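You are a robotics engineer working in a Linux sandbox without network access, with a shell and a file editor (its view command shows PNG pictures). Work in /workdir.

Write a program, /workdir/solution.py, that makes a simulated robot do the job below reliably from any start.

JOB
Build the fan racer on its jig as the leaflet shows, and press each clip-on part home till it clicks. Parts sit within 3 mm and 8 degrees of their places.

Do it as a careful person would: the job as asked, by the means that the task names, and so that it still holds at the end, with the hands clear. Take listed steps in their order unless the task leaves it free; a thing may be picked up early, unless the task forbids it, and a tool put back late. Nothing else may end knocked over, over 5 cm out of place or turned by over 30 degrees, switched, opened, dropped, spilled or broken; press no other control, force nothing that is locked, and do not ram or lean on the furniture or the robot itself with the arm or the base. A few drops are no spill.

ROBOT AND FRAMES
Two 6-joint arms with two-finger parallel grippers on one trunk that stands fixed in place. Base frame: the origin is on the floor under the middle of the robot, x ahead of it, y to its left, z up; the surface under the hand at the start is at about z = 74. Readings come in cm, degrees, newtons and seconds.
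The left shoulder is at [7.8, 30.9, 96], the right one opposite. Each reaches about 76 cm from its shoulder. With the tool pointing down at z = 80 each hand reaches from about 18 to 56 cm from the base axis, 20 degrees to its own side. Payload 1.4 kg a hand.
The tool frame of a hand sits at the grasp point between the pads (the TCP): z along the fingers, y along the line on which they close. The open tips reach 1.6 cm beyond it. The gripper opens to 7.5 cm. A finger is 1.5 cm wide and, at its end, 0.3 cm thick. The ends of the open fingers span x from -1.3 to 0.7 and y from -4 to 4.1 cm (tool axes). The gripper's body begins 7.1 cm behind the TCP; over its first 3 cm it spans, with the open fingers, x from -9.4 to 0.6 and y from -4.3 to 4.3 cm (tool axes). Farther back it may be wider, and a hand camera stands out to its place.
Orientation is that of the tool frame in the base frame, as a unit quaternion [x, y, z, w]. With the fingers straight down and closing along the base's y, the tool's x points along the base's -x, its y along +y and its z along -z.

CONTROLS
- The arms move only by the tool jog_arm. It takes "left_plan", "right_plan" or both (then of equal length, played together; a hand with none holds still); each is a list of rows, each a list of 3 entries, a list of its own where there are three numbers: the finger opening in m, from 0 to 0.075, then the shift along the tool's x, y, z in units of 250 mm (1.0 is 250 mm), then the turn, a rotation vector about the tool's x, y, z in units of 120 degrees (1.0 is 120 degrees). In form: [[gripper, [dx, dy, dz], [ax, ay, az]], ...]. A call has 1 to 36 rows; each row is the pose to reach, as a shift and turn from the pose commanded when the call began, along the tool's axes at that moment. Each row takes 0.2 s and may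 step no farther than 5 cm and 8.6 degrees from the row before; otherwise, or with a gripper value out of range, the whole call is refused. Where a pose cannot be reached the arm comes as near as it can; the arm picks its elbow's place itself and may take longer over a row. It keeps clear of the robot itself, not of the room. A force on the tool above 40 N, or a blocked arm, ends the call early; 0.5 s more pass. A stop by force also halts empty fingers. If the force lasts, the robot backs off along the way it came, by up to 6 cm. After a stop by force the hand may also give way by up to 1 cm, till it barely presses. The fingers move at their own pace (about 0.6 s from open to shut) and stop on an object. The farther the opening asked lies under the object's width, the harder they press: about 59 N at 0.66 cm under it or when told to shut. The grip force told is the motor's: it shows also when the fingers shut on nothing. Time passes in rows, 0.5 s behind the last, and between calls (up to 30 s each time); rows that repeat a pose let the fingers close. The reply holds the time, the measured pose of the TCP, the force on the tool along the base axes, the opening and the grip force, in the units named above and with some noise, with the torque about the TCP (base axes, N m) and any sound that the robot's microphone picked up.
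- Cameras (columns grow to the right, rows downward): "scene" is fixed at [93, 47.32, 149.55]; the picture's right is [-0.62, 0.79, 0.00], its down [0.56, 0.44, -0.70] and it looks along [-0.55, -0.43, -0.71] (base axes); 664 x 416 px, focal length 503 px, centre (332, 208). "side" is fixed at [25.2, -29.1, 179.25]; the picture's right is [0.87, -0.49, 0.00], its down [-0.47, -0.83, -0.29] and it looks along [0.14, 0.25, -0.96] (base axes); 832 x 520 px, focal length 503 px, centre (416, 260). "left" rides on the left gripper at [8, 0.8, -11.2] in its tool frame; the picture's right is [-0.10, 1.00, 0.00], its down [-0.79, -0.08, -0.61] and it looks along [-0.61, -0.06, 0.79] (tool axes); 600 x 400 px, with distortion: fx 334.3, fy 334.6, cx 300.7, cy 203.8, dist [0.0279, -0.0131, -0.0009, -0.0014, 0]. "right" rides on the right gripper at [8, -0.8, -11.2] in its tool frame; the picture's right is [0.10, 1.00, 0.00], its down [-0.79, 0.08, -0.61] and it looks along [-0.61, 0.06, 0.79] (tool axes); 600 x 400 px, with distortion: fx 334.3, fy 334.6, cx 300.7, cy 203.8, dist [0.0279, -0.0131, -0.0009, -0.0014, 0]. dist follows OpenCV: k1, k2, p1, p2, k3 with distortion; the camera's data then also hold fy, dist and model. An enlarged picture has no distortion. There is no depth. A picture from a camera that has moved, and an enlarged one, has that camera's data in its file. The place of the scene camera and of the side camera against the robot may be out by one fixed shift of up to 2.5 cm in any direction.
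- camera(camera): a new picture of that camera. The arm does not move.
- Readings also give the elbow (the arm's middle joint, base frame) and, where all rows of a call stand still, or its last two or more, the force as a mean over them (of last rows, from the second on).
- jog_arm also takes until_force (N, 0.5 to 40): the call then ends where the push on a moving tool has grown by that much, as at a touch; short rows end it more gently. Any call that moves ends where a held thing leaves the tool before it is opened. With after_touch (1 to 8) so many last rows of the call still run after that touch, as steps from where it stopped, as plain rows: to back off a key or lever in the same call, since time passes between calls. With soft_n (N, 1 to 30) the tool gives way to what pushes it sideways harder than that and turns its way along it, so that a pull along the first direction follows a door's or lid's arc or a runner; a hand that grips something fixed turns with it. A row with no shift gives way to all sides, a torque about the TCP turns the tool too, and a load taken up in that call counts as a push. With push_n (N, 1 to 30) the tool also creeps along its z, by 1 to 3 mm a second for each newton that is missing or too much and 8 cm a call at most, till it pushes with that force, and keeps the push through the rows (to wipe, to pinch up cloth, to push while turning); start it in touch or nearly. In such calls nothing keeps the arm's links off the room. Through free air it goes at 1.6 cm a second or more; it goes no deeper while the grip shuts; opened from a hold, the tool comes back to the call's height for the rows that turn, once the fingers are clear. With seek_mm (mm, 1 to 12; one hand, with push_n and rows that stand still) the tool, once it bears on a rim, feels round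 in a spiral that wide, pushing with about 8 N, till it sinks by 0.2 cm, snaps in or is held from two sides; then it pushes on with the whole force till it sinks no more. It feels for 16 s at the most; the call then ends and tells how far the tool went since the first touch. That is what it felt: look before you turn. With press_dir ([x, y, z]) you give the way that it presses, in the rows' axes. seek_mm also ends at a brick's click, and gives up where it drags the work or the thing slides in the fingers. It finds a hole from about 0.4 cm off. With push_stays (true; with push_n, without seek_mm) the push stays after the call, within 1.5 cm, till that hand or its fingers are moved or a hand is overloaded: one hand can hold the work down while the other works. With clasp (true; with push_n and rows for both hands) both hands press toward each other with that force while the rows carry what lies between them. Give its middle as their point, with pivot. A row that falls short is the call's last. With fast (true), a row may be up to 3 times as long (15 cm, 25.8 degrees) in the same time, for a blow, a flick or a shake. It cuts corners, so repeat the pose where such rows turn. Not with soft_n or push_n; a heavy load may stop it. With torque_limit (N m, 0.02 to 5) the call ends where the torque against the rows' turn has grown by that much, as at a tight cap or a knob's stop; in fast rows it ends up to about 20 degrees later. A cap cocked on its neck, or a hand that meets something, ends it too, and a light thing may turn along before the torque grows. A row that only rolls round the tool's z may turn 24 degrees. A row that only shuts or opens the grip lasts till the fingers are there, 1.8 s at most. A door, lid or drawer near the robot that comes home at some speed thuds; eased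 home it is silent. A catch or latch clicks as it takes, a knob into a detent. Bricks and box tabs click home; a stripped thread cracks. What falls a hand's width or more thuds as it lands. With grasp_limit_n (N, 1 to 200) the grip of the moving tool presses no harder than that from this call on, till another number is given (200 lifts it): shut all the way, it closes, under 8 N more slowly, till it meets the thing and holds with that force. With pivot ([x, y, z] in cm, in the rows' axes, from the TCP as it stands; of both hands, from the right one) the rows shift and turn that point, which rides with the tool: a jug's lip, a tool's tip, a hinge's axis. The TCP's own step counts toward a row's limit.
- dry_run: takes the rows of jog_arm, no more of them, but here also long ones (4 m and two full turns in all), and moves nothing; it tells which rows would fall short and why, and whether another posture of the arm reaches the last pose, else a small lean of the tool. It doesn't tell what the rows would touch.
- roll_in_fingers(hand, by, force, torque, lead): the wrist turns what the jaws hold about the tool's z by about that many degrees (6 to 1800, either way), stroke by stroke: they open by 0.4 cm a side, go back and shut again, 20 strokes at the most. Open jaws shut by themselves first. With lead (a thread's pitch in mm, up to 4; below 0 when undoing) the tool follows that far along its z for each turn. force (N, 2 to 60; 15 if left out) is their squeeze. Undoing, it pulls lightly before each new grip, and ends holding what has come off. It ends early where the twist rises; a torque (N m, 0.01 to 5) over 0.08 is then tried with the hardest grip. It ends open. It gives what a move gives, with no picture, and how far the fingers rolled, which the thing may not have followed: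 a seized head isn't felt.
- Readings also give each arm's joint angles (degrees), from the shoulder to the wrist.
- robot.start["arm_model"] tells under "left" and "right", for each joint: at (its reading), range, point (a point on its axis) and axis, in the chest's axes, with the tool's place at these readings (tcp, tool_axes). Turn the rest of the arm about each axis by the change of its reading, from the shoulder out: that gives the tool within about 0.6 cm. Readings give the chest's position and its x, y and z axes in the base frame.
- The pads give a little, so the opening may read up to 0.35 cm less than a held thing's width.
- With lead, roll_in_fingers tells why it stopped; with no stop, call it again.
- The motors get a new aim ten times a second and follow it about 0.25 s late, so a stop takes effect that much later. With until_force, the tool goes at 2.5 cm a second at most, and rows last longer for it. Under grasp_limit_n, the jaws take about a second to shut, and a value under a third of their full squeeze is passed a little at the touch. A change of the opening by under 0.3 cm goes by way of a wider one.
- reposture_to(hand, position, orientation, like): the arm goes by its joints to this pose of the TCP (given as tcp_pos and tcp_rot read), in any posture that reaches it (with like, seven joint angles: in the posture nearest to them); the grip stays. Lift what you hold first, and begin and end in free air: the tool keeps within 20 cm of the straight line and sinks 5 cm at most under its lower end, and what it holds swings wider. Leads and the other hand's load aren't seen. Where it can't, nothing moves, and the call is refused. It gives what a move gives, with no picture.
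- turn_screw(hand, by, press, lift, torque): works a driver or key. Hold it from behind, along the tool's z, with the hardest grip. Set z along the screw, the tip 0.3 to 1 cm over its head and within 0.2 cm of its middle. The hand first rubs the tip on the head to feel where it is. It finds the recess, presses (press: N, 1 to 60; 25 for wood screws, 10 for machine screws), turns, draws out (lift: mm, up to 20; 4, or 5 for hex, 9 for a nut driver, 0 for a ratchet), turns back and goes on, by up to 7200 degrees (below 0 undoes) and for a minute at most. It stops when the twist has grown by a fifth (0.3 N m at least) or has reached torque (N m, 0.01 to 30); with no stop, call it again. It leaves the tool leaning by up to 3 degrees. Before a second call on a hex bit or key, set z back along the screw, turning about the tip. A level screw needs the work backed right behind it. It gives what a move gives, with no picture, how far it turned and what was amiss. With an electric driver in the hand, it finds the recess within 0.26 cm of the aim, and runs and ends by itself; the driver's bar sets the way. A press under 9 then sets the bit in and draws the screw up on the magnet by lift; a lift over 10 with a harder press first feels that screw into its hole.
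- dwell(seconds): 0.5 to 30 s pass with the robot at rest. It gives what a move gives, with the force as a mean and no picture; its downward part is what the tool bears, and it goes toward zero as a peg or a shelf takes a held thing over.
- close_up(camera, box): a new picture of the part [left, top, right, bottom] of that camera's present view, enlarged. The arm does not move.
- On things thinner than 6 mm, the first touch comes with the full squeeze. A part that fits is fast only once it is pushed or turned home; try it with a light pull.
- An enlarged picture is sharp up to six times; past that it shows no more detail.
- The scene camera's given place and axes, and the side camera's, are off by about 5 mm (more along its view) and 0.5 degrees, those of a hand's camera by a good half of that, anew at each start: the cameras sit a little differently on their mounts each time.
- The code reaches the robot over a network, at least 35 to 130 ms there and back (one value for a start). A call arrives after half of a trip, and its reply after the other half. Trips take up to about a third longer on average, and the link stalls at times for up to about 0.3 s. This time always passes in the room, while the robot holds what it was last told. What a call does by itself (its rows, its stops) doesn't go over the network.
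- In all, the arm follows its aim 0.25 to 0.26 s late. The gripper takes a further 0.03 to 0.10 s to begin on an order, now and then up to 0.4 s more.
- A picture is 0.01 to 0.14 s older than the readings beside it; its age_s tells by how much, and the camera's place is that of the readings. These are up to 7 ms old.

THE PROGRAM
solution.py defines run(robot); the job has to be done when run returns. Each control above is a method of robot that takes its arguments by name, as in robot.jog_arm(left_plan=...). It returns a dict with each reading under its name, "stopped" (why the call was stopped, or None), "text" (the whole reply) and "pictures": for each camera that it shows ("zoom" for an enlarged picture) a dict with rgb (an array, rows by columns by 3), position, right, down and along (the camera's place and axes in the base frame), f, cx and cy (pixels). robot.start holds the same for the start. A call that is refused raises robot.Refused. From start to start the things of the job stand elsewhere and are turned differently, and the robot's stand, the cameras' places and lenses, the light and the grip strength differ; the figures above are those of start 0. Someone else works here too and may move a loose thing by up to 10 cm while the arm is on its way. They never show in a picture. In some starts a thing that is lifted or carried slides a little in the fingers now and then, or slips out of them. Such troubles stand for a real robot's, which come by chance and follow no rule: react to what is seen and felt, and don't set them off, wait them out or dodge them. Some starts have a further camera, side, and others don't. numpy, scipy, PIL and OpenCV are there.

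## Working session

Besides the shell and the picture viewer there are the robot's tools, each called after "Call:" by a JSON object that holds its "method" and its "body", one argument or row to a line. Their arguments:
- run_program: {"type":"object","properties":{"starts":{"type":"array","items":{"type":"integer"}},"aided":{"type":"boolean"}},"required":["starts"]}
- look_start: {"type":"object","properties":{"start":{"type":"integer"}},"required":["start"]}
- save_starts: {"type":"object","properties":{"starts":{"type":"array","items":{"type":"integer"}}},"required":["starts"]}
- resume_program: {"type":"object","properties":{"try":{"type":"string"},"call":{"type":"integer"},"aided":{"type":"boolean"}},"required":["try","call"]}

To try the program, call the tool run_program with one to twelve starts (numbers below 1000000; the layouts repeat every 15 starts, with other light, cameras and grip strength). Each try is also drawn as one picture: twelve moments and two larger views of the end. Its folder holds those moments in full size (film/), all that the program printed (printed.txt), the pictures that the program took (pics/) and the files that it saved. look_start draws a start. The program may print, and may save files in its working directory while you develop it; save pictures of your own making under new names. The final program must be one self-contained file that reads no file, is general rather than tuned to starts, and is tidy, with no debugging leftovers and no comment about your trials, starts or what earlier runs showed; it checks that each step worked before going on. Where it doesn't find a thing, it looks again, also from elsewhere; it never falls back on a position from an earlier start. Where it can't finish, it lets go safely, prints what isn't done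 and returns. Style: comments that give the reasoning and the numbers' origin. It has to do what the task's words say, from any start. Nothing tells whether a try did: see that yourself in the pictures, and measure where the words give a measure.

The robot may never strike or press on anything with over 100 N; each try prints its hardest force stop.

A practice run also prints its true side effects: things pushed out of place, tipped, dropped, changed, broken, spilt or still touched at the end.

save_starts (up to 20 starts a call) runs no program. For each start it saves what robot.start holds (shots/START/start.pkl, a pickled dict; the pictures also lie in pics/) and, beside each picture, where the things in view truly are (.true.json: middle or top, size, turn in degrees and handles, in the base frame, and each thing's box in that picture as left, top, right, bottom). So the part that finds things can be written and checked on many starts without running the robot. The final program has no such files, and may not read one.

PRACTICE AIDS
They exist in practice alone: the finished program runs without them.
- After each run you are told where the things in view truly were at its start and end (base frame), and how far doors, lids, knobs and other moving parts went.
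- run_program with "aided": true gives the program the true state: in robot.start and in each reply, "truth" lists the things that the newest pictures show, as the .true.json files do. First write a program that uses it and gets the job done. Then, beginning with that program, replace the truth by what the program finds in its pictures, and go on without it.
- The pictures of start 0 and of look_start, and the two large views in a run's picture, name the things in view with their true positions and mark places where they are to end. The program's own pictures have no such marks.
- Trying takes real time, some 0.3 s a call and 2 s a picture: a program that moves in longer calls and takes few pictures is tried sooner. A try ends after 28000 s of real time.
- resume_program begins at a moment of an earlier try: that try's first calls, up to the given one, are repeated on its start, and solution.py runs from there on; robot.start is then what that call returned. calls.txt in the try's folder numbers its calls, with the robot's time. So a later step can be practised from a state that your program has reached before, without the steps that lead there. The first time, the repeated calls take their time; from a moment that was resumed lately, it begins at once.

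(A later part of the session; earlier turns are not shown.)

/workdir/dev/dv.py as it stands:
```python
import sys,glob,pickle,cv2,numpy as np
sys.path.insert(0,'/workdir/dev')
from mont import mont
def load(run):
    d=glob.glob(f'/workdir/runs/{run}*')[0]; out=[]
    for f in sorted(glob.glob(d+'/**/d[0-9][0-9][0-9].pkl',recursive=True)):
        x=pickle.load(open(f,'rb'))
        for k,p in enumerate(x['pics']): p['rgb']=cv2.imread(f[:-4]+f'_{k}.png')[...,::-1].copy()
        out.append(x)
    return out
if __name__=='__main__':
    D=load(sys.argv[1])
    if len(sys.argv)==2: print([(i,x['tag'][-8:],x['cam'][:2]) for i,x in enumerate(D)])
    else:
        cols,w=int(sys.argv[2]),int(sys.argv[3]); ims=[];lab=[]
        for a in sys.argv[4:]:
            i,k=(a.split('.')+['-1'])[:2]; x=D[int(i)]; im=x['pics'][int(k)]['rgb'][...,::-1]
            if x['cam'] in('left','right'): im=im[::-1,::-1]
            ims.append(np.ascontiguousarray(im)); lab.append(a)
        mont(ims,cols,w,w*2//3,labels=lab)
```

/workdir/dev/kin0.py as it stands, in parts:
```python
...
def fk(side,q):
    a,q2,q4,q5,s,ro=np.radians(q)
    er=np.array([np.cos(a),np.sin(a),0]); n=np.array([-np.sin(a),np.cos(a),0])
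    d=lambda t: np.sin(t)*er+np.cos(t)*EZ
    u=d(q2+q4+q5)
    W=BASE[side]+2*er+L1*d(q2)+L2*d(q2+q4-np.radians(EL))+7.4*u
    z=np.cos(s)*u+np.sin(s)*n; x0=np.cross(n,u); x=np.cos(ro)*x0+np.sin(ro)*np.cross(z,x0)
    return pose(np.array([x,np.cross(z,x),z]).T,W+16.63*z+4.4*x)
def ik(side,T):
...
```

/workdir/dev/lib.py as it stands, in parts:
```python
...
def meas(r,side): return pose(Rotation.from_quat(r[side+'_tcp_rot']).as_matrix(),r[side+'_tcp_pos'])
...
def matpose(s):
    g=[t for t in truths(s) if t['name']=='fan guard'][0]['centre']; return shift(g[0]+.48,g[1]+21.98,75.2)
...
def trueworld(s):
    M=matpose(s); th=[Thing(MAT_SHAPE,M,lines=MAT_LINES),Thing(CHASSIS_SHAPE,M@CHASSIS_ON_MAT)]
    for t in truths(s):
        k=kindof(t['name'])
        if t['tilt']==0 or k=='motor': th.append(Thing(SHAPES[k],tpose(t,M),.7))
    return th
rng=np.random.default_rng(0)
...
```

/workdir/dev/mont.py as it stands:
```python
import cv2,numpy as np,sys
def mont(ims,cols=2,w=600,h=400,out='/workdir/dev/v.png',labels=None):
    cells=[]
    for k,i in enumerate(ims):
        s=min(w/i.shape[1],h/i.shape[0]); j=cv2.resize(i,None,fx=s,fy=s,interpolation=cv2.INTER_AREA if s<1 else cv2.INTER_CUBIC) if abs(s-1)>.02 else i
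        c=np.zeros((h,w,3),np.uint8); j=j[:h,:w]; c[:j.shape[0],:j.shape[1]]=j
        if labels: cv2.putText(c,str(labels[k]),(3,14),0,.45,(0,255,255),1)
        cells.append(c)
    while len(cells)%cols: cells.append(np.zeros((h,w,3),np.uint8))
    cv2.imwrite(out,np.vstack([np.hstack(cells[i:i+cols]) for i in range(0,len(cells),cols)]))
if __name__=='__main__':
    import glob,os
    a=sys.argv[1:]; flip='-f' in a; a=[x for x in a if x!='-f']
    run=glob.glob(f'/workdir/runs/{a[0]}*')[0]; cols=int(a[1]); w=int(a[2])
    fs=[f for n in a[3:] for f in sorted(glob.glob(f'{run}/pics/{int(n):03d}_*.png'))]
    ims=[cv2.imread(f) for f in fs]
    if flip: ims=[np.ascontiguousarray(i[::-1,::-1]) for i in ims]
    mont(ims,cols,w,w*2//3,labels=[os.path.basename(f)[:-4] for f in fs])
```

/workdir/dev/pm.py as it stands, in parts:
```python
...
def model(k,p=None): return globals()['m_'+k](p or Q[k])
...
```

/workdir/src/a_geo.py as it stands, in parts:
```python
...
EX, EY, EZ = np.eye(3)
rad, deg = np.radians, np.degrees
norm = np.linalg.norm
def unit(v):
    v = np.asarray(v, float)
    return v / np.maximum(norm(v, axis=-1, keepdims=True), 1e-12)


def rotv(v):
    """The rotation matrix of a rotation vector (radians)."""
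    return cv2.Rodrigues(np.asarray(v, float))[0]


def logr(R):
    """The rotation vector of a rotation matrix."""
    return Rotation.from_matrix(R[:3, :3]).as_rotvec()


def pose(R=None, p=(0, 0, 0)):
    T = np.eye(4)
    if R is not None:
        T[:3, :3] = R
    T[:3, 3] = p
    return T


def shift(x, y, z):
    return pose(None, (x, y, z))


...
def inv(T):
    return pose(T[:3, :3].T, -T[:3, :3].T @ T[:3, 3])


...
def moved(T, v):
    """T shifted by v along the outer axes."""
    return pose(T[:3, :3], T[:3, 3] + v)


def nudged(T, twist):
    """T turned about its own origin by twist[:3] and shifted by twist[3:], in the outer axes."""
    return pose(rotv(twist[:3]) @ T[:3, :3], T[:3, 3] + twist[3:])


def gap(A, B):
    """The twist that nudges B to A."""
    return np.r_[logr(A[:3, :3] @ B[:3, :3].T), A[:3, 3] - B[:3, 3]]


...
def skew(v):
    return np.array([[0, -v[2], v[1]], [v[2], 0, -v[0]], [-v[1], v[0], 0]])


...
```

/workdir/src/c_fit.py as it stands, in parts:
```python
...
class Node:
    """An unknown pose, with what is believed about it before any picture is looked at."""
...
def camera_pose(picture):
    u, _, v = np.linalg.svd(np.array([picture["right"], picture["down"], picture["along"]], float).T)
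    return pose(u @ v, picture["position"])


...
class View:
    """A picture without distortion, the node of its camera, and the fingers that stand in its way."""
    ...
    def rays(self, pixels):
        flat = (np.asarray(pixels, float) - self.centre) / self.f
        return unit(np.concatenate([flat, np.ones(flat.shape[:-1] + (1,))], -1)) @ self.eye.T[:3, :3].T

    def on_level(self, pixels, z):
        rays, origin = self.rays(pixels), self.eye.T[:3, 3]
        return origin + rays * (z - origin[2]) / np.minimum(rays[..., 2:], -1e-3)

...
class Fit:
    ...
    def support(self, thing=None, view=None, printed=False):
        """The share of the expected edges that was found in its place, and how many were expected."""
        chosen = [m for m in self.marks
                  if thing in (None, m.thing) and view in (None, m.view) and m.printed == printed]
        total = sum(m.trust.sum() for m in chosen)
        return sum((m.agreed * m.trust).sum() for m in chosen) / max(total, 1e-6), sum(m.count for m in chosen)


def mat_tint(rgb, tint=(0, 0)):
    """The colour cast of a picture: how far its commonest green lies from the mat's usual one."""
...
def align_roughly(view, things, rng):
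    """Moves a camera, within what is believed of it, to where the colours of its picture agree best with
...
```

View /workdir/dev/v.png

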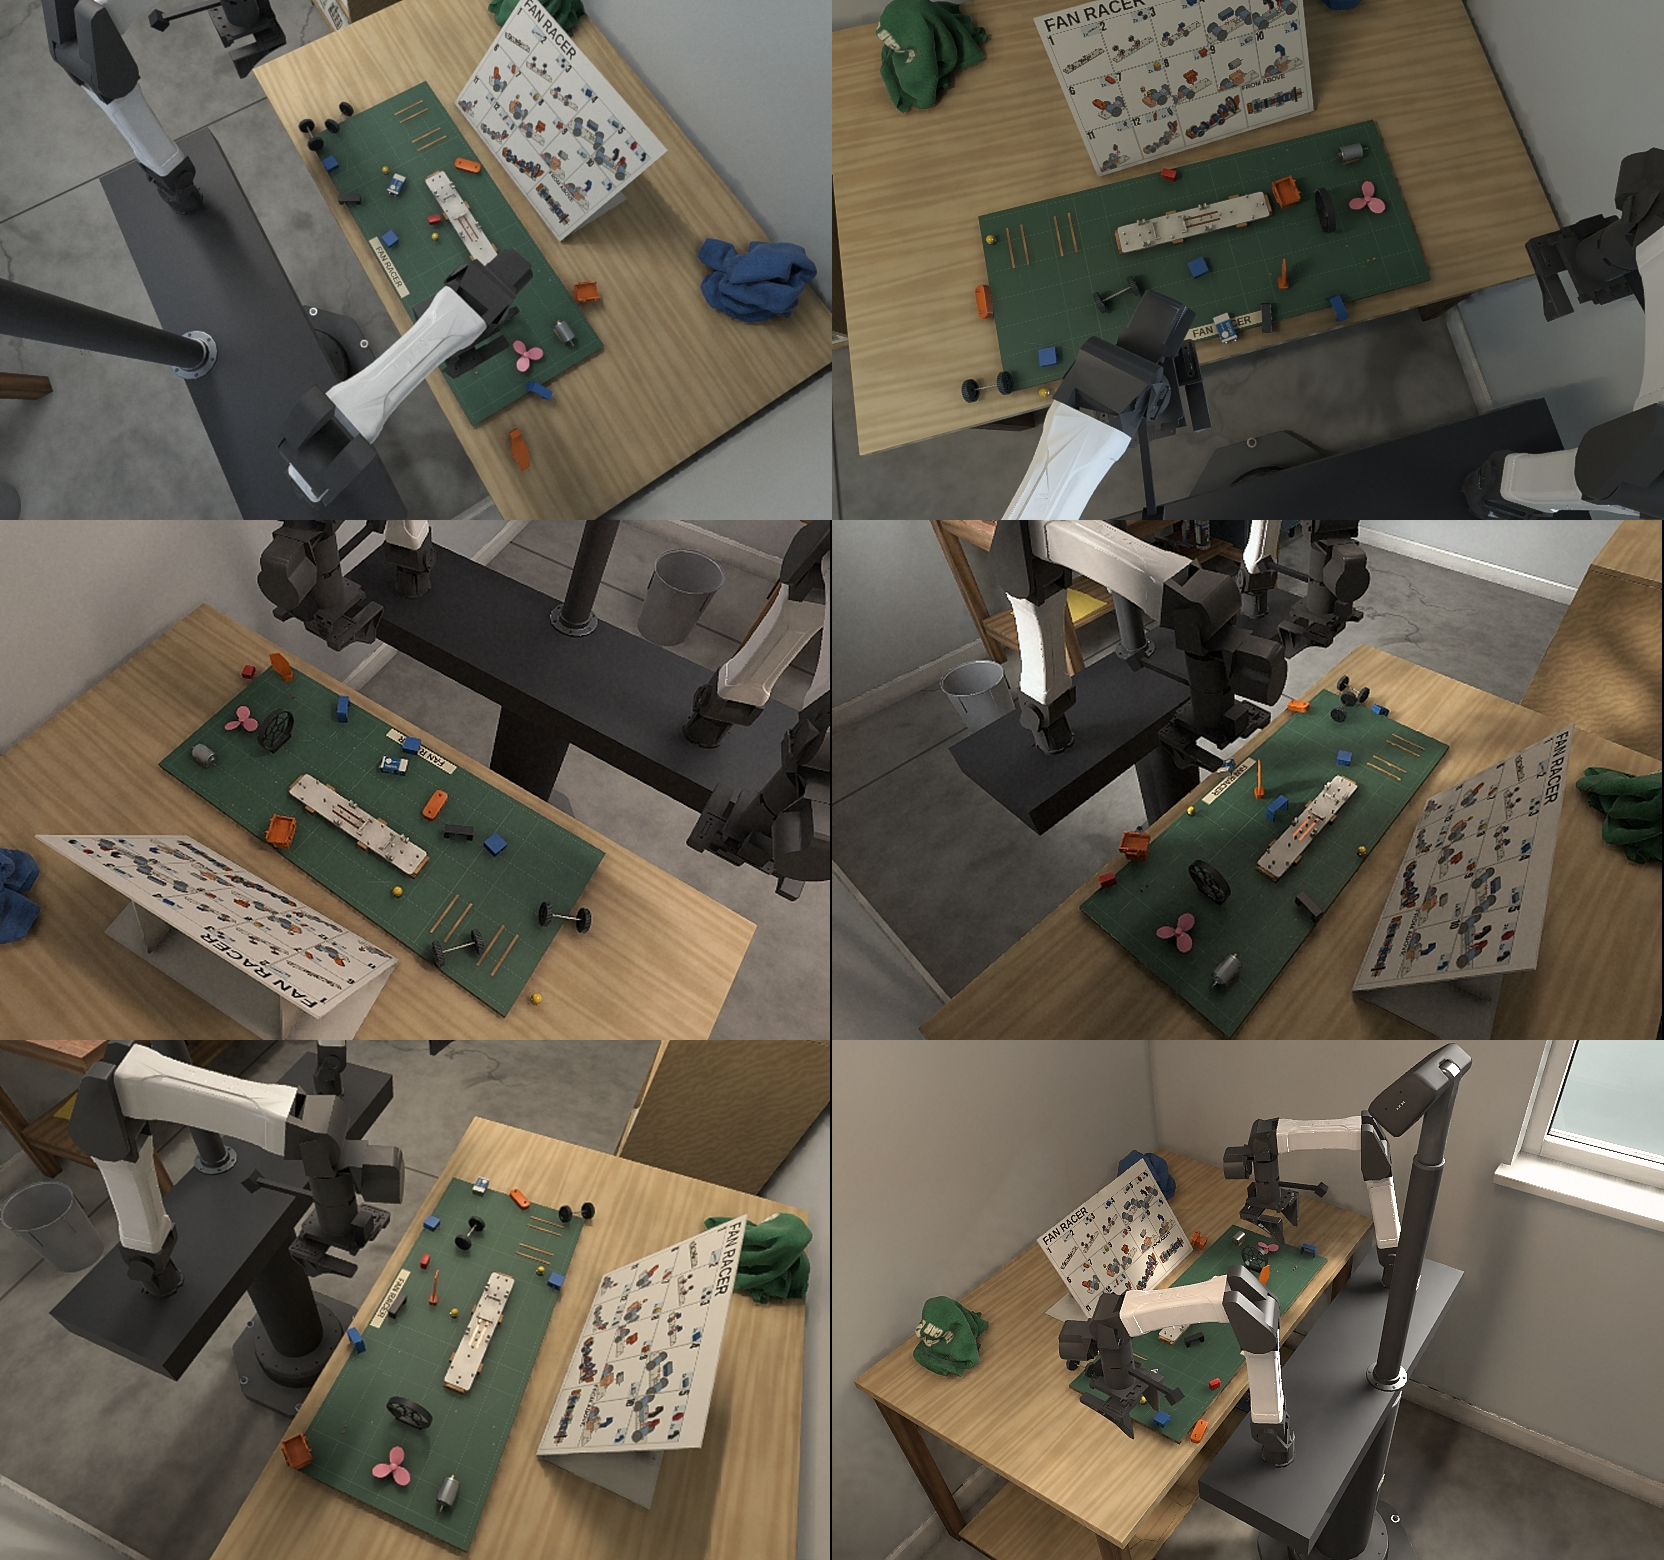

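```bash
cd /workdir && cat > dev/t12.py <<'E'
exec(open('/workdir/dev/lib.py').read())
def cam(s,name):
    st=pickle.load(open(f'/workdir/shots/{s}/start.pkl','rb')); p=st['pictures'][name]
    v=View(p,Node(camera_pose(p),1.5,.6)); th=trueworld(s); v.tint=np.r_[mat_tint(v.rgb),0]
    align_roughly(v,th,rng); f=Fit([v],th,(1.5,.8,.5)); return v,f.support()[0]
def show(s,name,k,bot,top):
    v,sup=cam(s,name); M=matpose(s)[:3,3]
    B=v.on_level(np.array(bot)*k,74.2)-M; out=[]
    for b,t in zip(B,top):
        if t is None: continue
        r=v.rays(np.array(t)*k); o=v.eye.T[:3,3]-M; out.append(o+r*(b[1]-o[1])/r[1])
    print(s,round(sup,2),B.round(1).tolist(),np.round(out,1).tolist())
show(0,'side',1,[(456,104),(561,240)],[None,(667,150)])
show(6,'scene',664/832,[(1352-832,992-520),(1468-832,760-520)],[(1537-832,968-520),None])
show(11,'scene',664/832,[(537,1453-1040),(603,1268-1040)],[(703,1448-1040),None])
show(3,'side',1,[(1092-832,175),(1313-832,110)],[(1034-832,16),None])
for s,name,k,pts in((0,'side',1,[(254,68),(340,0),(566,519),(831,372)]),(3,'side',1,[(860-832,454),(1555-832,237)]),(11,'scene',.8,[(475,1117-1040),(808,1188-1040)]),(6,'scene',.8,[(920-832,1030-520),(1362-832,645-520)])):
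    v,sup=cam(s,name); print(s,(v.on_level(np.array(pts)*k,74)-matpose(s)[:3,3]).round(1)[:,:2].tolist())
E
python3 dev/t12.py
```

```text
0 0.05 [[23.2, 28.3, -1.0], [25.4, -13.2, -1.0]] [[37.1, -13.2, 28.7]]
6 0.49 [[25.7, -20.7, -1.0], [20.2, 36.2, -1.0]] [[40.0, -20.7, 29.0]]
11 0.48 [[21.0, -17.7, -1.0], [22.4, 25.7, -1.0]] [[37.3, -17.7, 22.7]]
3 0.46 [[19.0, 16.0, -1.0], [21.2, -26.9, -1.0]] [[34.9, 16.0, 23.7]]
0 [[-11.1, 61.9], [17.3, 70.3], [-2.4, -60.0], [61.6, -65.4]]
3 [[-19.2, 61.7], [-14.1, -61.4]]
11 [[-19.4, 61.9], [61.9, 69.4]]
6 [[-19.0, -62.8], [-19.0, 61.3]]
```

```bash
cd /workdir && cat > dev/t13.py <<'E'
exec(open('/workdir/dev/lib.py').read())
import kin0
for st in (0,1):
  L=pickle.load(open(glob.glob(f'/workdir/runs/009_start{st}/**/log.pkl',recursive=True)[0],'rb'))
  for side in('left','right'):
    print(st,side)
    for k in(0,1):
        tri=[(Q[side]-kin0.ik(side,meas(r,side))) for tag,Q,r in L if tag=='tri%d'%k]; tri=np.array(tri)*[1,1,-1,1,1,1]
        print('  tri up',tri[5:8].mean(0).round(2),'dn',tri[18:24].mean(0).round(2),'sd',tri[18:24].std(0).round(2),'up',tri[-1].round(2))
        big=np.array([(Q[side]-kin0.ik(side,meas(r,side))) for tag,Q,r in L if tag=='big%d'%k])*[1,1,-1,1,1,1]
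        print('  big dn',big[6].round(2),big[8].round(2),'up',big[9].round(2),big[11].round(2))
E
python3 dev/t13.py
```

```text
0 left
  tri up [0.19 0.9  0.73 0.48 0.48 0.36] dn [-0.2  -1.16 -0.39 -0.41 -0.34 -0.27] sd [0.04 0.16 0.3  0.32 0.08 0.09] up [0.26 0.78 0.51 0.17 0.51 0.46]
  big dn [-0.12 -1.16 -0.53 -0.67 -0.29 -0.48] [-0.1  -1.25 -0.66 -0.83 -0.26 -0.45] up [0.31 0.75 1.19 0.69 0.32 0.48] [0.29 0.84 1.3  0.83 0.29 0.44]
  tri up [0.14 0.72 0.87 0.65 0.55 0.27] dn [-0.23 -0.95 -0.42 -0.39 -0.45 -0.51] sd [0.08 0.16 0.19 0.17 0.07 0.11] up [0.26 0.69 0.69 0.46 0.48 0.49]
  big dn [-0.14 -0.99 -0.65 -0.57 -0.5  -0.47] [-0.12 -0.97 -0.63 -0.57 -0.5  -0.45] up [0.37 0.51 0.42 0.38 0.48 0.37] [0.26 0.31 0.13 0.28 0.48 0.38]
0 right
  tri up [0.29 0.89 0.65 0.55 0.22 0.33] dn [-0.12 -1.15 -0.54 -0.52 -0.59 -0.23] sd [0.06 0.1  0.24 0.2  0.14 0.11] up [0.27 0.76 0.76 0.61 0.43 0.43]
  big dn [-0.36 -1.35 -1.21 -1.23 -0.39 -0.39] [-0.4  -1.34 -1.   -1.07 -0.27 -0.4 ] up [0.17 0.58 0.62 0.06 0.33 0.02] [0.15 0.71 0.54 0.1  0.28 0.13]
  tri up [0.31 0.62 0.59 0.55 0.4  0.44] dn [-0.22 -0.88 -0.39 -0.41 -0.39 -0.33] sd [0.06 0.08 0.11 0.1  0.07 0.12] up [0.1  0.63 0.57 0.53 0.48 0.1 ]
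  big dn [-0.22 -0.93 -0.57 -0.54 -0.39 -0.32] [-0.11 -0.94 -0.64 -0.71 -0.42 -0.21] up [0.23 0.81 0.84 0.54 0.34 0.35] [0.23 0.83 0.85 0.53 0.34 0.34]
1 left
  tri up [0.24 0.86 0.67 0.47 0.53 0.26] dn [-0.33 -1.46 -0.88 -0.62 -0.34 -0.37] sd [0.05 0.21 0.26 0.22 0.11 0.1 ] up [0.33 0.95 1.27 0.79 0.58 0.55]
  big dn [-0.07 -1.36 -0.41 -0.21 -0.28 -0.32] [-0.06 -1.34 -0.36 -0.2  -0.28 -0.31] up [0.5  0.73 1.14 0.56 0.35 0.34] [0.51 0.79 1.13 0.69 0.24 0.42]
  tri up [0.48 0.75 0.76 0.46 0.25 0.42] dn [-0.23 -0.93 -0.4  -0.39 -0.55 -0.41] sd [0.1  0.16 0.17 0.19 0.13 0.06] up [0.33 0.47 0.67 0.5  0.28 0.33]
  big dn [-0.48 -0.38 -0.44 -0.59 -0.36 -0.35] [-0.48 -0.4  -0.4  -0.53 -0.36 -0.35] up [0.27 0.9  0.5  0.14 0.35 0.39] [0.23 0.85 0.42 0.12 0.35 0.35]
1 right
  tri up [0.19 1.04 0.91 0.65 0.27 0.2 ] dn [-0.24 -1.33 -0.7  -0.48 -0.48 -0.34] sd [0.05 0.13 0.1  0.09 0.16 0.15] up [0.21 0.7  0.71 0.45 0.22 0.07]
  big dn [ 0.11 -1.02 -0.72 -0.82 -0.75 -0.1 ] [ 0.06 -0.8  -0.31 -0.43 -0.55 -0.08] up [0.35 1.16 1.55 0.39 0.36 0.2 ] [0.27 1.18 1.47 0.4  0.43 0.15]
  tri up [0.09 0.74 0.56 0.12 0.48 0.22] dn [-0.31 -0.89 -0.55 -0.41 -0.4  -0.3 ] sd [0.12 0.15 0.21 0.2  0.07 0.2 ] up [0.23 0.73 0.81 0.37 0.3  0.46]
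  big dn [-0.16 -1.03 -0.76 -0.52 -0.37 -0.49] [-0.09 -1.1  -0.82 -0.6  -0.51 -0.42] up [0.4  0.85 0.72 0.03 0.38 0.28] [0.32 0.88 0.78 0.16 0.41 0.2 ]
```

```bash
cd /workdir && cat > dev/t13.py <<'E'
exec(open('/workdir/dev/lib.py').read())
import kin0
L=pickle.load(open(glob.glob(f'/workdir/runs/009_start0/**/log.pkl',recursive=True)[0],'rb'))
side='left'
for tag,Q,r in L[16:46]:
    a=np.array(r[side+'_joint angles']); q=np.array([-a[0],a[1],a[3],a[4],a[5]-90,-a[6]])
    print(tag,r['time'],(Q[side]-kin0.ik(side,meas(r,side))).round(2),(Q[side]-q).round(1),(kin0.fk(side,Q[side])[:3,3]-meas(r,side)[:3,3]).round(2),r[side+'_wrist_force'])
E
python3 dev/t13.py
```

```text
tri0 17.8 [-0.2  -0.9   0.01  0.   -0.36 -0.44] [-0.3 -0.8 -0.   0.1 -0.3 -0.5] [ 0.02 -0.35  0.77] [3.7, -1.0, -0.6]
tri0 18.6 [-0.13 -1.06  0.18 -0.19 -0.44 -0.33] [-0.1 -1.1  0.1 -0.2 -0.4 -0.4] [ 0.05 -0.31  0.84] [3.1, -1.9, -0.6]
tri0 19.4 [-0.14 -1.21  0.33 -0.38 -0.5  -0.19] [-0.2 -1.2  0.4 -0.4 -0.6 -0.2] [ 0.07 -0.34  0.91] [3.0, -0.8, -0.8]
tri0 20.2 [-0.19 -0.94 -0.02  0.05 -0.18 -0.39] [-0.1 -1.   0.1 -0.1 -0.3 -0.4] [ 0.03 -0.28  0.83] [2.0, -0.8, -0.1]
tri0 21.1 [-0.23 -1.16  0.25 -0.25 -0.44 -0.32] [-0.3 -1.2  0.4 -0.3 -0.5 -0.2] [ 0.01 -0.4   0.9 ] [5.3, -2.1, 0.5]
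tri0 21.9 [-0.2  -1.15  0.6  -0.61 -0.33 -0.23] [-0.1 -1.2  0.5 -0.5 -0.4 -0.2] [ 0.01 -0.32  0.74] [4.9, -1.3, -0.1]
tri0 22.7 [-0.24 -1.4   0.83 -0.88 -0.4  -0.34] [-0.3 -1.4  0.8 -0.7 -0.5 -0.4] [ 0.02 -0.4   0.87] [1.4, -0.9, -0.1]
tri0 23.5 [-0.21 -1.    0.1  -0.16 -0.35 -0.17] [-0.2 -1.1  0.3 -0.3 -0.4 -0.3] [ 0.03 -0.34  0.84] [3.3, -1.4, 0.6]
tri0 24.4 [-0.13 -1.29  0.6  -0.63 -0.37 -0.15] [-0.2 -1.3  0.6 -0.5 -0.3 -0.2] [ 0.04 -0.28  0.87] [1.0, 0.7, -1.6]
tri0 25.4 [ 0.06 -0.92  0.11 -0.15 -0.13  0.03] [ 0.1 -1.   0.1 -0.2 -0.1  0. ] [ 0.13 -0.03  0.77] [2.8, -1.5, -0.1]
tri0 26.2 [ 0.16 -0.73 -0.1  -0.02  0.1   0.25] [ 0.1 -0.7 -0.1  0.1  0.1  0.2] [0.21 0.12 0.7 ] [-2.4, 0.0, -0.4]
tri0 27.0 [ 0.3  -0.52 -0.11 -0.24  0.27  0.39] [ 0.3 -0.5 -0.2 -0.2  0.3  0.4] [0.34 0.27 0.55] [-4.2, 1.8, -1.6]
tri0 27.8 [ 0.33 -0.06 -0.61  0.21  0.36  0.25] [ 0.3 -0.2 -0.4  0.2  0.4  0.3] [0.34 0.31 0.37] [0.6, -0.7, -0.4]
tri0 28.8 [ 0.29  0.12 -0.78  0.37  0.4   0.28] [ 0.3  0.  -0.7  0.3  0.4  0.2] [0.32 0.3  0.3 ] [-4.8, 1.6, -0.9]
tri0 29.6 [ 0.24  0.36 -0.49  0.14  0.48  0.43] [ 0.2  0.3 -0.4  0.1  0.4  0.5] [ 0.25  0.32 -0.05] [-1.3, 0.0, -0.6]
tri0 30.4 [ 0.18  0.6  -0.7   0.33  0.69  0.25] [ 0.2  0.5 -0.7  0.3  0.7  0.3] [ 0.23  0.32 -0.17] [-1.6, 0.2, 0.3]
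tri0 31.2 [ 0.26  0.78 -0.51  0.17  0.51  0.46] [ 0.2  0.7 -0.4  0.1  0.4  0.6] [ 0.19  0.37 -0.41] [-3.8, 1.6, -0.2]
creep0 32.3 [ 0.25  0.76 -0.45  0.14  0.51  0.45] [ 0.2  0.7 -0.3  0.1  0.5  0.6] [ 0.18  0.37 -0.42] [-2.5, 0.4, 0.0]
creep0 33.5 [ 0.24  0.75 -0.43  0.13  0.52  0.44] [ 0.2  0.7 -0.3  0.1  0.5  0.6] [ 0.17  0.36 -0.42] [-3.1, 0.6, -0.6]
creep0 35.1 [ 0.23  0.73 -0.37  0.09  0.52  0.43] [ 0.2  0.7 -0.3  0.1  0.4  0.6] [ 0.16  0.36 -0.43] [-3.4, 1.7, 0.2]
creep0 38.7 [ 0.22  0.71 -0.34  0.07  0.5   0.53] [ 0.2  0.7 -0.2  0.1  0.4  0.6] [ 0.15  0.35 -0.43] [-1.8, 0.5, 0.2]
big0 39.5 [ 0.32  1.02 -1.09  0.62  0.6   0.62] [ 0.3  1.1 -1.2  0.7  0.5  0.6] [ 0.24  0.45 -0.34] [-6.1, 1.7, -0.1]
big0 40.6 [ 0.18  0.95 -0.88  0.55  0.41  0.42] [ 0.1  1.  -0.9  0.6  0.3  0.5] [ 0.13  0.28 -0.39] [-2.8, 1.3, 0.7]
big0 42.3 [ 0.17  0.93 -0.84  0.53  0.42  0.42] [ 0.1  1.  -0.8  0.6  0.3  0.5] [ 0.12  0.28 -0.39] [-3.2, 1.3, -0.1]
big0 43.2 [-0.23 -1.11  0.99 -0.7  -0.16 -0.31] [-0.3 -1.   0.9 -0.6 -0.2 -0.3] [-0.11 -0.26  0.5 ] [1.7, -0.8, 0.2]
big0 44.4 [-0.22 -1.09  0.98 -0.71 -0.17 -0.3 ] [-0.2 -1.   0.9 -0.6 -0.2 -0.3] [-0.1  -0.25  0.49] [2.2, -0.9, 0.4]
big0 46.0 [-0.21 -1.06  0.94 -0.69 -0.17 -0.3 ] [-0.2 -1.   0.9 -0.5 -0.2 -0.3] [-0.09 -0.25  0.49] [3.3, -0.6, 0.2]
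big0 46.8 [-0.12 -1.16  0.53 -0.67 -0.29 -0.48] [-0.2 -1.2  0.7 -0.7 -0.3 -0.4] [ 0.08 -0.29  0.8 ] [3.7, -2.5, 0.2]
big0 47.9 [-0.12 -1.26  0.67 -0.82 -0.25 -0.46] [-0.1 -1.3  0.7 -0.8 -0.3 -0.4] [ 0.09 -0.28  0.83] [2.3, -1.3, -0.1]
big0 49.5 [-0.1  -1.25  0.66 -0.83 -0.26 -0.45] [-0.1 -1.3  0.7 -0.8 -0.3 -0.4] [ 0.1  -0.27  0.82] [1.9, -1.1, 0.2]
```

```bash
cd /workdir && cat > src/d_arm.py <<'E'

# ---------------------------------------------------------------------------------------------
# The arms. Their joints here are: azimuth, shoulder, elbow, wrist pitch, wrist side and roll (degrees).
# ---------------------------------------------------------------------------------------------
# The links' sizes follow from the robot's arm model. The limits keep some degrees from the joints' ends,
# and the elbow away from the stretched arm.
SIDES = dict(left=1, right=-1)
UPPER_ARM, FOREARM, CRANK, WRIST_LINK = 26.4, 25.224, 13.762, 7.4
WRIST_TO_TCP = np.array([4.4, 0, 16.63])
LOWEST, HIGHEST = np.array([-95, -40, 30, -85, -80, -114]), np.array([95, 110, 165, 85, 80, 114])
# Friction: a joint comes to rest this far behind its aim when it has turned down, or up (measured in free air).
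LAG = np.array([[-0.22, -1.08, -0.55, -0.45, -0.41, -0.35], [0.25, 0.78, 0.68, 0.45, 0.41, 0.35]])
WIDEST = 7.5


def shoulder_of(side):
    return np.array([6.0, 30.0 * SIDES[side], 96.0])


def forward(side, joints):
    """The tool's pose at some joint angles, and how it turns and shifts per degree of each."""
    azimuth, shoulder, elbow, pitch, lean, roll = np.moveaxis(rad(joints), -1, 0)[..., None]
    out, across = np.cos(azimuth) * EX + np.sin(azimuth) * EY, np.cos(azimuth) * EY - np.sin(azimuth) * EX
    toward = lambda angle: np.sin(angle) * out + np.cos(angle) * EZ
    link = toward(shoulder + elbow + pitch)
    steps = [0 * out + shoulder_of(side), 2 * out, UPPER_ARM * toward(shoulder),
             FOREARM * toward(shoulder + elbow - rad(CRANK)), WRIST_LINK * link, 0 * out]
    hinges = np.cumsum(np.stack(steps, -2), -2)
    z, level = np.cos(lean) * link + np.sin(lean) * across, np.cross(across, link)
    x = np.cos(roll) * level + np.sin(roll) * np.cross(z, level)
    T = np.zeros(x.shape[:-1] + (4, 4)) + np.eye(4)
    T[..., :3, :3] = np.stack([x, np.cross(z, x), z], -1)
    T[..., :3, 3] = hinges[..., 5, :] + T[..., :3, :3] @ WRIST_TO_TCP
    axes = np.stack([0 * out + EZ, across, across, across, -level, z], -2)
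    rates = np.concatenate([axes, np.cross(axes, T[..., None, :3, 3] - hinges)], -1)
    return T, rad(np.swapaxes(rates, -1, -2))


def inverse(side, T):
    """The joint angles for some tool poses; out of reach, the elbow comes out stretched."""
    x, z = T[..., :3, 0], T[..., :3, 2]
    wrist = T[..., :3, 3] - T[..., :3, :3] @ WRIST_TO_TCP - shoulder_of(side)
    out = unit(wrist * (1, 1, 0))
    across = np.cross(EZ, out)
    dot = lambda a, b: (a * b).sum(-1)
    link = unit(z - dot(z, across)[..., None] * across)
    far, high = dot(wrist - WRIST_LINK * link, out) - 2, (wrist - WRIST_LINK * link)[..., 2]
    bend = np.arccos(np.clip((far ** 2 + high ** 2 - UPPER_ARM ** 2 - FOREARM ** 2) / (2 * UPPER_ARM * FOREARM), -1, 1))
    shoulder = np.arctan2(far, high) - np.arctan2(FOREARM * np.sin(bend), UPPER_ARM + FOREARM * np.cos(bend))
    elbow, level = bend + rad(CRANK), np.cross(across, link)
    pitch = np.arctan2(dot(link, out), link[..., 2]) % (2 * np.pi) - shoulder - elbow
    return deg(np.stack([np.arctan2(out[..., 1], out[..., 0]), shoulder, elbow, pitch, np.arcsin(np.clip(dot(z, across), -1, 1)),
                         np.arctan2(dot(x, np.cross(z, level)), dot(x, level))], -1))


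def leeway(joints):
    """How many degrees the joint that is nearest to its limit has left."""
    return np.minimum(joints - LOWEST, HIGHEST - joints).min(-1)


class Flex:
    """How an arm's true pose differs from its readings, learnt by a Kalman filter from its camera.

    Each joint is off by a constant, by its sag, by a gain, by the play in its gears and by a remainder
    that is forgotten as the arm moves on. The robot's place and the tool's mount are a little off too."""

    def __init__(self, side):
        self.side = side
        self.values = np.zeros(42)
        self.values[18:24] = (-0.15, 0, 0, 0, -0.1, -0.1)
        self.rest = np.array([0.1, 0.12, 0.15, 0.2, 0.2, 0.25])
        self.spread = np.diag(np.r_[[2] * 6, 0.01, [0.8] * 4, 0.01, [0.2] * 6, [0.06] * 6, self.rest,
                                    0.003, 0.003, 0.01, 1.5, 1.5, 0.7, [0.005] * 3, [0.3] * 3] ** 2)

    def features(self, joints, slack):
        levers = deg(forward(self.side, joints)[1][..., 5, :]) / (1, 50, 30, 15, 15, 15)
        terms = (1, levers, rad(joints - (0, 30, 90, 45, 0, 0)), slack, 1)
        return np.stack(np.broadcast_arrays(*terms), -2)

    def bend(self, joints, slack=0):
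        return (self.features(joints, slack) * self.values[:30].reshape(5, 6)).sum(-2)

    @property
    def play(self):
        return self.values[18:24]

    def mounts(self):
        return nudged(np.eye(4), self.values[30:36]), nudged(np.eye(4), self.values[36:])

    def tool(self, angles):
        """The tool's true pose at some true joint angles."""
        stand, mount = self.mounts()
        return stand @ forward(self.side, angles)[0] @ mount

    def angles(self, T):
        stand, mount = self.mounts()
        return inverse(self.side, inv(stand) @ T @ inv(mount))

    def slopes(self, joints, slack, point):
        """How a frame that rides on the tool at this point turns and shifts with each of the values."""
        T, rates = forward(self.side, joints + self.bend(joints, slack))
        carried = lambda arm: np.block([[np.eye(3), np.zeros((3, 3))], [-skew(arm), np.eye(3)]])
        arm = T[:3, :3] @ point
        by_joints = np.hstack([rates * row for row in self.features(joints, slack)])
        return carried(arm) @ np.c_[by_joints, carried(T[:3, 3]), np.kron(np.eye(2), T[:3, :3])]

    def forget(self, travel):
        """The remainder is new after some 25 degrees of travel."""
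        kept = np.ones(42)
        kept[24:30] = np.exp(-travel / 25)
        self.values *= kept
        self.spread *= np.outer(kept, kept)
        self.spread[24:30, 24:30] += np.diag(self.rest ** 2 * (1 - kept[24:30] ** 2))

    def learn(self, slopes, node):
        """Takes in what a fit has made of a node whose prior came from these slopes."""
        expected = slopes @ self.spread @ slopes.T
        gain = self.spread @ slopes.T @ np.linalg.inv(expected)
        self.values += gain @ gap(node.T, node.prior)
        self.spread -= gain @ (expected - node.spread) @ gain.T


class Arm:
    """One arm, steered by its true joint angles: the readings plus what Flex adds to them."""

    def __init__(self, robot, side):
        self.robot, self.side, self.flex = robot, side, Flex(side)
        self.opening, self.slack, self.aim = WIDEST, np.zeros(6), None
        self.joints = inverse(side, self.pose_in(robot.start))
        self.note(robot.start)
        self.eye_read = inv(self.pose_in(robot.start)) @ camera_pose(robot.start["pictures"][side])
        self.eye = self.eye_read.copy()

    def pose_in(self, reply):
        return pose(Rotation.from_quat(reply[f"{self.side}_tcp_rot"]).as_matrix(), reply[f"{self.side}_tcp_pos"])

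    def note_pose(self, T):
        joints = inverse(self.side, T)
        self.slack = np.clip(self.slack + (joints - self.joints) / 0.15, -1, 1)     # the play is about 0.15 degrees each way
        self.flex.forget(norm(joints - self.joints))
        self.joints = joints

    def note(self, reply):
        self.note_pose(self.pose_in(reply))
        self.width, self.force = reply[f"{self.side}_width"], np.array(reply[f"{self.side}_wrist_force"])
        self.reply = reply
        return reply

    @property
    def angles(self):
        return self.joints + self.flex.bend(self.joints, self.slack)

    @property
    def tool(self):
        return self.flex.tool(self.angles)

    def readings_for(self, angles):
        return angles - self.flex.bend(angles - self.flex.bend(angles))

    def regain_aim(self):
        """Rows count from the last aim, which a stop leaves unknown; a move to a given pose sets it anew."""
        self.aim = forward(self.side, self.joints)[0]
        self.note(self.robot.reposture_to(hand=self.side, position=self.aim[:3, 3].tolist(),
                                          orientation=Rotation.from_matrix(self.aim[:3, :3]).as_quat().tolist()))

    def send(self, aims, **options):
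        """Plays some aims (poses as the arm reads them), cut into rows that are short enough."""
        rows, last = [], self.aim
        for aim in aims:
            step = gap(aim, last)
            count = int(max(norm(step[3:]) / 4.8, deg(norm(step[:3])) / 8.3)) + 1
            rows += [nudged(last, step * (k + 1) / count) for k in range(count)]
            last = aim
        for first in range(0, len(rows), 36):
            chunk = [inv(self.aim) @ row for row in rows[first:first + 36]]
            plan = [[self.opening / 100, (D[:3, 3] / 25).tolist(), (deg(logr(D)) / 120).tolist()] for D in chunk]
            self.aim = self.aim @ chunk[-1]
            self.note(self.robot.jog_arm(**{f"{self.side}_plan": plan}, **options))
            if self.reply["stopped"]:
                self.aim = None
                break
        return self.reply

    def aims_for(self, way):
        """The aims that take the joints along a way of true angles. A joint that is to move is aimed ahead
        by its friction and play; one that is to stay is aimed at the middle of its dead band."""
        aims, angles, slack = [], self.angles, self.slack
        for goal in way:
            heading = np.sign(goal - angles) * (np.abs(goal - angles) > 0.012)
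            angles, slack = np.where(heading, goal, angles), np.where(heading, heading, slack)
            joints = angles - self.flex.bend(self.readings_for(angles), slack)
            aims.append(joints + LAG.mean(0) + heading * (LAG[1] - LAG[0]) / 2)
        return list(forward(self.side, np.array(aims))[0])

    def follow(self, way, rest=0, **options):
        if self.aim is None:
            self.regain_aim()
        aims = self.aims_for(way)
        return self.send(aims + aims[-1:] * rest, **options)
E
cat > dev/x1.py <<'E'

import pickle
def toolR(head,tilt,roll=0): return rotv([0,0,rad(head)])@rotv([0,-rad(tilt),0])@np.diag([-1.,1,-1])@rotv([0,0,rad(roll)])
def step(arm,goal,mode):
    T=arm.tool; e=gap(goal,T); J=forward(arm.side,arm.angles)[1]
    W=np.r_[np.ones(3)/rad(.7),1/.02,1/.02,1/.08]
    best=None
    noise=np.array([.06,.06,.08,.08,.06,.08])
    for use in ([(1,)*6] if mode==0 else product((0,1),repeat=6)):
        u=np.flatnonzero(use); d=np.zeros(6)
        if len(u): d[u]=np.linalg.lstsq(W[:,None]*J[:,u],W*e,rcond=None)[0]
        c=((W*(e-J@d))**2).sum()+((W[:,None]*J[:,u]*noise[u])**2).sum()
        if best is None or c<best[0]: best=(c,d)
    return best[1]
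def run(robot):
    log=[]; rng=np.random.default_rng(int(robot.start['left_tcp_pos'][0]*100))
    arm=Arm(robot,'left'); arm.flex.values[:]=0
    for trial in range(14):
        mode=trial%2
        goal=pose(toolR(0,28),[54,10,88]+rng.normal(0,1.5,3))
        a,b=arm.angles,arm.flex.angles(moved(goal,[0,0,3]))
        n=int(np.abs(b-a).max()/5)+1
        arm.follow([a+(b-a)*(k+1)/n for k in range(n)])
        arm.follow([arm.flex.angles(moved(goal,[0,0,z])) for z in(2,1,.4,0)])
        out=[gap(goal,arm.tool)[3:]]
        for it in range(5):
            d=step(arm,goal,mode); a=arm.angles; arm.follow([a+d]); log.append((mode,d,arm.angles-a))
            out.append(gap(goal,arm.tool)[3:])
        g2=moved(arm.tool,[0,0,-.6]); a=arm.angles; d=arm.flex.angles(g2)-a
        arm.follow([a+d/2,a+d])
        print(mode,' '.join('%.0f,%.0f,%.0f'%tuple(o*100) for o in out),'| down %.0f,%.0f,%.0f'%tuple(gap(g2,arm.tool)[3:]*100))
    pickle.dump(log,open('log.pkl','wb')); print(arm.reply['time'])
E
cat src/a_geo.py src/b_models.py src/c_fit.py src/d_arm.py dev/x1.py > solution.py
python3 - <<'E'
exec(open('/workdir/dev/lib.py').read()); import kin0
q=rng.uniform(LOWEST,HIGHEST,(5,6))*.6+[0,0,30,0,0,0]
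T,J=forward('left',q); print(np.abs(T[0]-kin0.fk('left',q[0])).max(),np.abs(inverse('left',T)-q).max())
print(np.abs(gap(forward('left',q[0]+.01*np.ones(6))[0],T[0])-J[0]@np.ones(6)*.01).max())
F=Flex('left'); F.values+=rng.normal(0,1,42)*np.sqrt(np.diag(F.spread))*.3
p=np.array([8,.8,-11.2]); f=lambda: F.tool(q[0]+F.bend(q[0],np.ones(6)))@shift(*p); A=F.slopes(q[0],np.ones(6),p); T0=f(); d=rng.normal(0,1,42)*np.sqrt(np.diag(F.spread))*.1; F.values+=d; print(gap(f(),T0),A@d)
E
```

```text
2.842170943040401e-14 2.2026824808563106e-13
4.179244713919256e-06
[ 0.002 -0.002  0.008 -0.435 -0.017  0.051] [ 0.002 -0.002  0.008 -0.436 -0.014  0.052]
```

Call:
{"method": "run_program", "body": {
  "starts": [0,1]
}}

```text
start 0: the program crashed; ended at 44 s after 43 calls; force stops 0; side effects: none; picture: runs/010_start0/film.png
truly, at the start (base frame, cm): racer wheel set middle [35.4, 36.5, 76.6], turned 177.0 degrees; racer wheel set middle [43.2, 37.4, 76.6], turned 122.0 degrees; racer battery middle [46.4, 15.6, 76.0], turned -143.0 degrees; racer motor middle [60.5, -30.8, 76.6], turned -180.0 degrees; axle keeper middle [39.1, 5.2, 75.9], turned -171.0 degrees; axle keeper middle [36.0, 27.9, 75.9], turned 4.0 degrees; bumper middle [63.0, 11.9, 76.2], turned 43.0 degrees; marker lamp middle [47.9, 0.7, 76.1], turned 125.0 degrees; marker lamp middle [46.2, 20.2, 76.1], turned -173.0 degrees; battery strap middle [35.7, 17.7, 76.3], turned -119.0 degrees; power jumper middle [49.7, 4.2, 76.2], turned -106.0 degrees; motor pylon middle [69.1, -25.8, 76.0], turned 158.0 degrees; motor clamp middle [49.6, -37.7, 76.1], turned 34.0 degrees; pink propeller middle [51.2, -30.0, 76.7], turned -90.0 degrees; fan guard middle [50.0, -22.0, 79.4], turned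 -90.0 degrees; tail fin middle [40.3, -45.3, 74.5], turned 179.0 degrees
truly, at the end (base frame, cm): racer wheel set middle [35.4, 36.5, 76.6], turned 177.0 degrees; racer wheel set middle [43.2, 37.4, 76.6], turned 122.0 degrees; racer battery middle [46.4, 15.6, 76.0], turned -143.0 degrees; racer motor middle [60.5, -30.8, 76.6], turned -180.0 degrees; axle keeper middle [39.1, 5.2, 75.9], turned -171.0 degrees; axle keeper middle [36.0, 27.9, 75.9], turned 4.0 degrees; bumper middle [63.0, 11.9, 76.2], turned 43.0 degrees; marker lamp middle [47.9, 0.7, 76.1], turned 125.0 degrees; marker lamp middle [46.2, 20.2, 76.1], turned -173.0 degrees; battery strap middle [35.7, 17.7, 76.3], turned -119.0 degrees; power jumper middle [49.7, 4.2, 76.2], turned -106.0 degrees; motor pylon middle [69.1, -25.8, 76.0], turned 158.0 degrees; motor clamp middle [49.6, -37.7, 76.1], turned 34.0 degrees; pink propeller middle [51.2, -30.0, 76.7], turned -90.0 degrees; fan guard middle [50.0, -22.0, 79.4], turned -90.0 degrees; tail fin middle [40.3, -45.3, 74.5], turned 179.0 degrees
0 8,-8,22 10,-6,26 1,-14,25 23,-10,13 -3,-12,-1 -19,13,-2 | down 10,-15,38
1 9,3,10 -8,4,-12 10,-0,16 9,9,6 0,4,-21 -2,10,-7 | down 23,-11,22
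0 16,-12,32 13,-3,4 8,-8,-1 6,4,15 -4,-18,-33 -1,15,3 | down 7,-15,10
1 -1,-2,2 3,-5,-3 -5,-13,-5 7,-5,-2 -14,1,-18 20,-8,10 | down 19,-7,22
0 17,6,0 12,-7,-4 9,8,0 4,-7,0 6,21,10 27,-11,25 | down -24,42,13
Traceback (most recent call last):
  File "solution.py", line 893, in run
    arm.follow([arm.flex.angles(moved(goal,[0,0,z])) for z in(2,1,.4,0)])
    ~~~~~~~~~~^^^^^^^^^^^^^^^^^^^^^^^^^^^^^^^^^^^^^^^^^^^^^^^^^^^^^^^^^^^
  File "solution.py", line 869, in follow
    return self.send(aims + aims[-1:] * rest, **options)
           ~~~~~~~~~^^^^^^^^^^^^^^^^^^^^^^^^^^^^^^^^^^^^
  File "solution.py", line 848, in send
    self.note(self.robot.jog_arm(**{f"{self.side}_plan": plan}, **options))
              ~~~~~~~~~~~~~~~~~~^^^^^^^^^^^^^^^^^^^^^^^^^^^^^^^^^^^^^^^^^^
Refused: 8.781634964815435 is not a number from -6 to 6

start 1: the program crashed; ended at 42 s after 44 calls; force stops 0; side effects: none; picture: runs/010_start1/film.png
truly, at the start (base frame, cm): racer wheel set middle [37.9, 36.6, 75.9], turned 161.0 degrees; racer wheel set middle [34.7, 22.1, 77.1], turned 153.0 degrees; racer battery middle [32.4, -26.0, 76.0], turned 73.0 degrees; racer motor middle [55.5, -35.8, 76.6], turned -180.0 degrees; axle keeper middle [57.1, 3.3, 75.9], turned -67.0 degrees; axle keeper middle [28.4, 13.3, 75.5], turned -147.0 degrees; bumper middle [42.7, 1.5, 76.2], turned 173.0 degrees; marker lamp middle [59.3, 26.4, 76.1], turned 23.0 degrees; marker lamp middle [32.7, -9.3, 76.1], turned -40.0 degrees; battery strap middle [34.8, -31.9, 76.3], turned 61.0 degrees; power jumper middle [59.9, -21.5, 76.2], turned 170.0 degrees; motor pylon middle [45.2, -44.0, 76.6], turned 49.0 degrees; motor clamp middle [51.2, -21.5, 76.7], turned -121.0 degrees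; pink propeller middle [46.2, -35.0, 76.7], turned -90.0 degrees; fan guard middle [45.0, -27.0, 79.4], turned -90.0 degrees; tail fin middle [44.1, -16.7, 78.9], turned 106.0 degrees
truly, at the end (base frame, cm): racer wheel set middle [37.9, 36.6, 75.9], turned 161.0 degrees; racer wheel set middle [34.7, 22.1, 77.1], turned 153.0 degrees; racer battery middle [32.4, -26.0, 76.0], turned 73.0 degrees; racer motor middle [55.5, -35.8, 76.6], turned -180.0 degrees; axle keeper middle [57.1, 3.3, 75.9], turned -67.0 degrees; axle keeper middle [28.4, 13.3, 75.5], turned -147.0 degrees; bumper middle [42.7, 1.5, 76.2], turned 173.0 degrees; marker lamp middle [59.3, 26.4, 76.1], turned 23.0 degrees; marker lamp middle [32.7, -9.3, 76.1], turned -40.0 degrees; battery strap middle [34.8, -31.9, 76.3], turned 61.0 degrees; power jumper middle [59.9, -21.5, 76.2], turned 170.0 degrees; motor pylon middle [45.2, -44.0, 76.6], turned 49.0 degrees; motor clamp middle [51.2, -21.5, 76.7], turned -121.0 degrees; pink propeller middle [46.2, -35.0, 76.7], turned -90.0 degrees; fan guard middle [45.0, -27.0, 79.4], turned -90.0 degrees; tail fin middle [44.1, -16.7, 78.9], turned 106.0 degrees
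0 11,-9,6 9,5,21 10,-11,13 -3,6,-3 -2,-6,1 2,-0,1 | down 3,-6,-5
1 3,-25,14 -8,-7,-3 -5,-1,-0 7,-12,3 -9,4,1 16,-8,4 | down 20,-13,36
0 11,-9,33 9,12,12 -3,-15,-0 15,-1,15 -3,-5,-18 8,10,11 | down -19,6,-12
1 6,-1,22 16,-6,23 -3,-10,6 8,-1,1 -9,-5,1 5,5,16 | down -1,-2,-14
0 13,7,28 -6,-12,-2 0,-8,9 -17,21,-29 -12,-2,12 -8,-7,15 | down 13,21,-145
Traceback (most recent call last):
  File "solution.py", line 896, in run
    d=step(arm,goal,mode); a=arm.angles; arm.follow([a+d]); log.append((mode,d,arm.angles-a))
                                         ~~~~~~~~~~^^^^^^^
  File "solution.py", line 869, in follow
    return self.send(aims + aims[-1:] * rest, **options)
           ~~~~~~~~~^^^^^^^^^^^^^^^^^^^^^^^^^^^^^^^^^^^^
  File "solution.py", line 840, in send
    step = gap(aim, last)
  File "solution.py", line 68, in gap
    return np.r_[logr(A[:3, :3] @ B[:3, :3].T), A[:3, 3] - B[:3, 3]]
                 ~~~~^^^^^^^^^^^^^^^^^^^^^^^^^
  File "solution.py", line 29, in logr
    return Rotation.from_matrix(R[:3, :3]).as_rotvec()
           ~~~~~~~~~~~~~~~~~~~~^^^^^^^^^^^
  File "scipy/spatial/transform/_rotation.pyx", line 1143, in scipy.spatial.transform._rotation.Rotation.from_matrix
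ValueError: Non-positive determinant (left-handed or null coordinate frame) in rotation matrix 0: [[ 3.37953039e-33 -5.24784578e-37 -2.66314169e-33]
 [-6.96901993e-35  1.08217448e-38  5.49173569e-35]
 [-2.52862022e-33  3.92652698e-37  1.99260642e-33]].
```

```bash
cd /workdir && python3 - <<'E'
s=open('src/d_arm.py').read()
s=s.replace('''            chunk = [inv(self.aim) @ row for row in rows[first:first + 36]]
            plan = [[self.opening / 100, (D[:3, 3] / 25).tolist(), (deg(logr(D)) / 120).tolist()] for D in chunk]
            self.aim = self.aim @ chunk[-1]
''','''            chunk = rows[first:first + 36]
            plan = [[self.opening / 100, (D[:3, 3] / 25).tolist(), (deg(logr(D)) / 120).tolist()] for D in inv(self.aim) @ chunk]
            self.aim = chunk[-1]
''').replace("rows += [nudged(last, step * (k + 1) / count) for k in range(count)]","rows += [nudged(last, step * k / count) for k in range(1, count)] + [aim]")
open('src/d_arm.py','w').write(s)
E
cat > dev/x1.py <<'E'

import pickle
def toolR(head,tilt,roll=0): return rotv([0,0,rad(head)])@rotv([0,-rad(tilt),0])@np.diag([-1.,1,-1])@rotv([0,0,rad(roll)])
def run(robot):
    log=[]
    arm=Arm(robot,'left'); arm.flex.values[:]=0
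    goal=pose(toolR(0,28),[54,10,88]); q0=inverse('left',goal)
    a=arm.angles; n=int(np.abs(q0-a).max()/5)+1
    arm.follow([a+(q0-a)*(k+1)/n for k in range(n)])
    def go(tag,T,**kw): arm.send([T],**kw); log.append((tag,T,arm.pose_in(arm.reply),arm.reply['time']))
    def tri(n): return list(range(1,n+1))+list(range(n-1,-n-1,-1))
    if robot.start['left_tcp_pos'][1]>20:
        for tag,v,n in(('y',EY*.05,14),('x',EX*.05,14),('z',EZ*.1,13)):
            for k in tri(n): go(tag,moved(goal,v*k))
            go('r',goal)
    else:
        for tag,j,d,n in(('side',4,.1,10),('pitch',3,.1,10),('az',0,.05,10)):
            for k in tri(n): go(tag,forward('left',q0+np.eye(6)[j]*d*k)[0])
            go('r',goal)
        for j,d in((1,1.2),(0,.4),(4,.7)):
            for k in (1,0,-1,0)*3: go('jump%d'%j,forward('left',q0+np.eye(6)[j]*d*k)[0])
    pickle.dump(log,open('log.pkl','wb')); print(arm.reply['time'])
E
cat src/a_geo.py src/b_models.py src/c_fit.py src/d_arm.py dev/x1.py > solution.py
```

```text
(no output)
```

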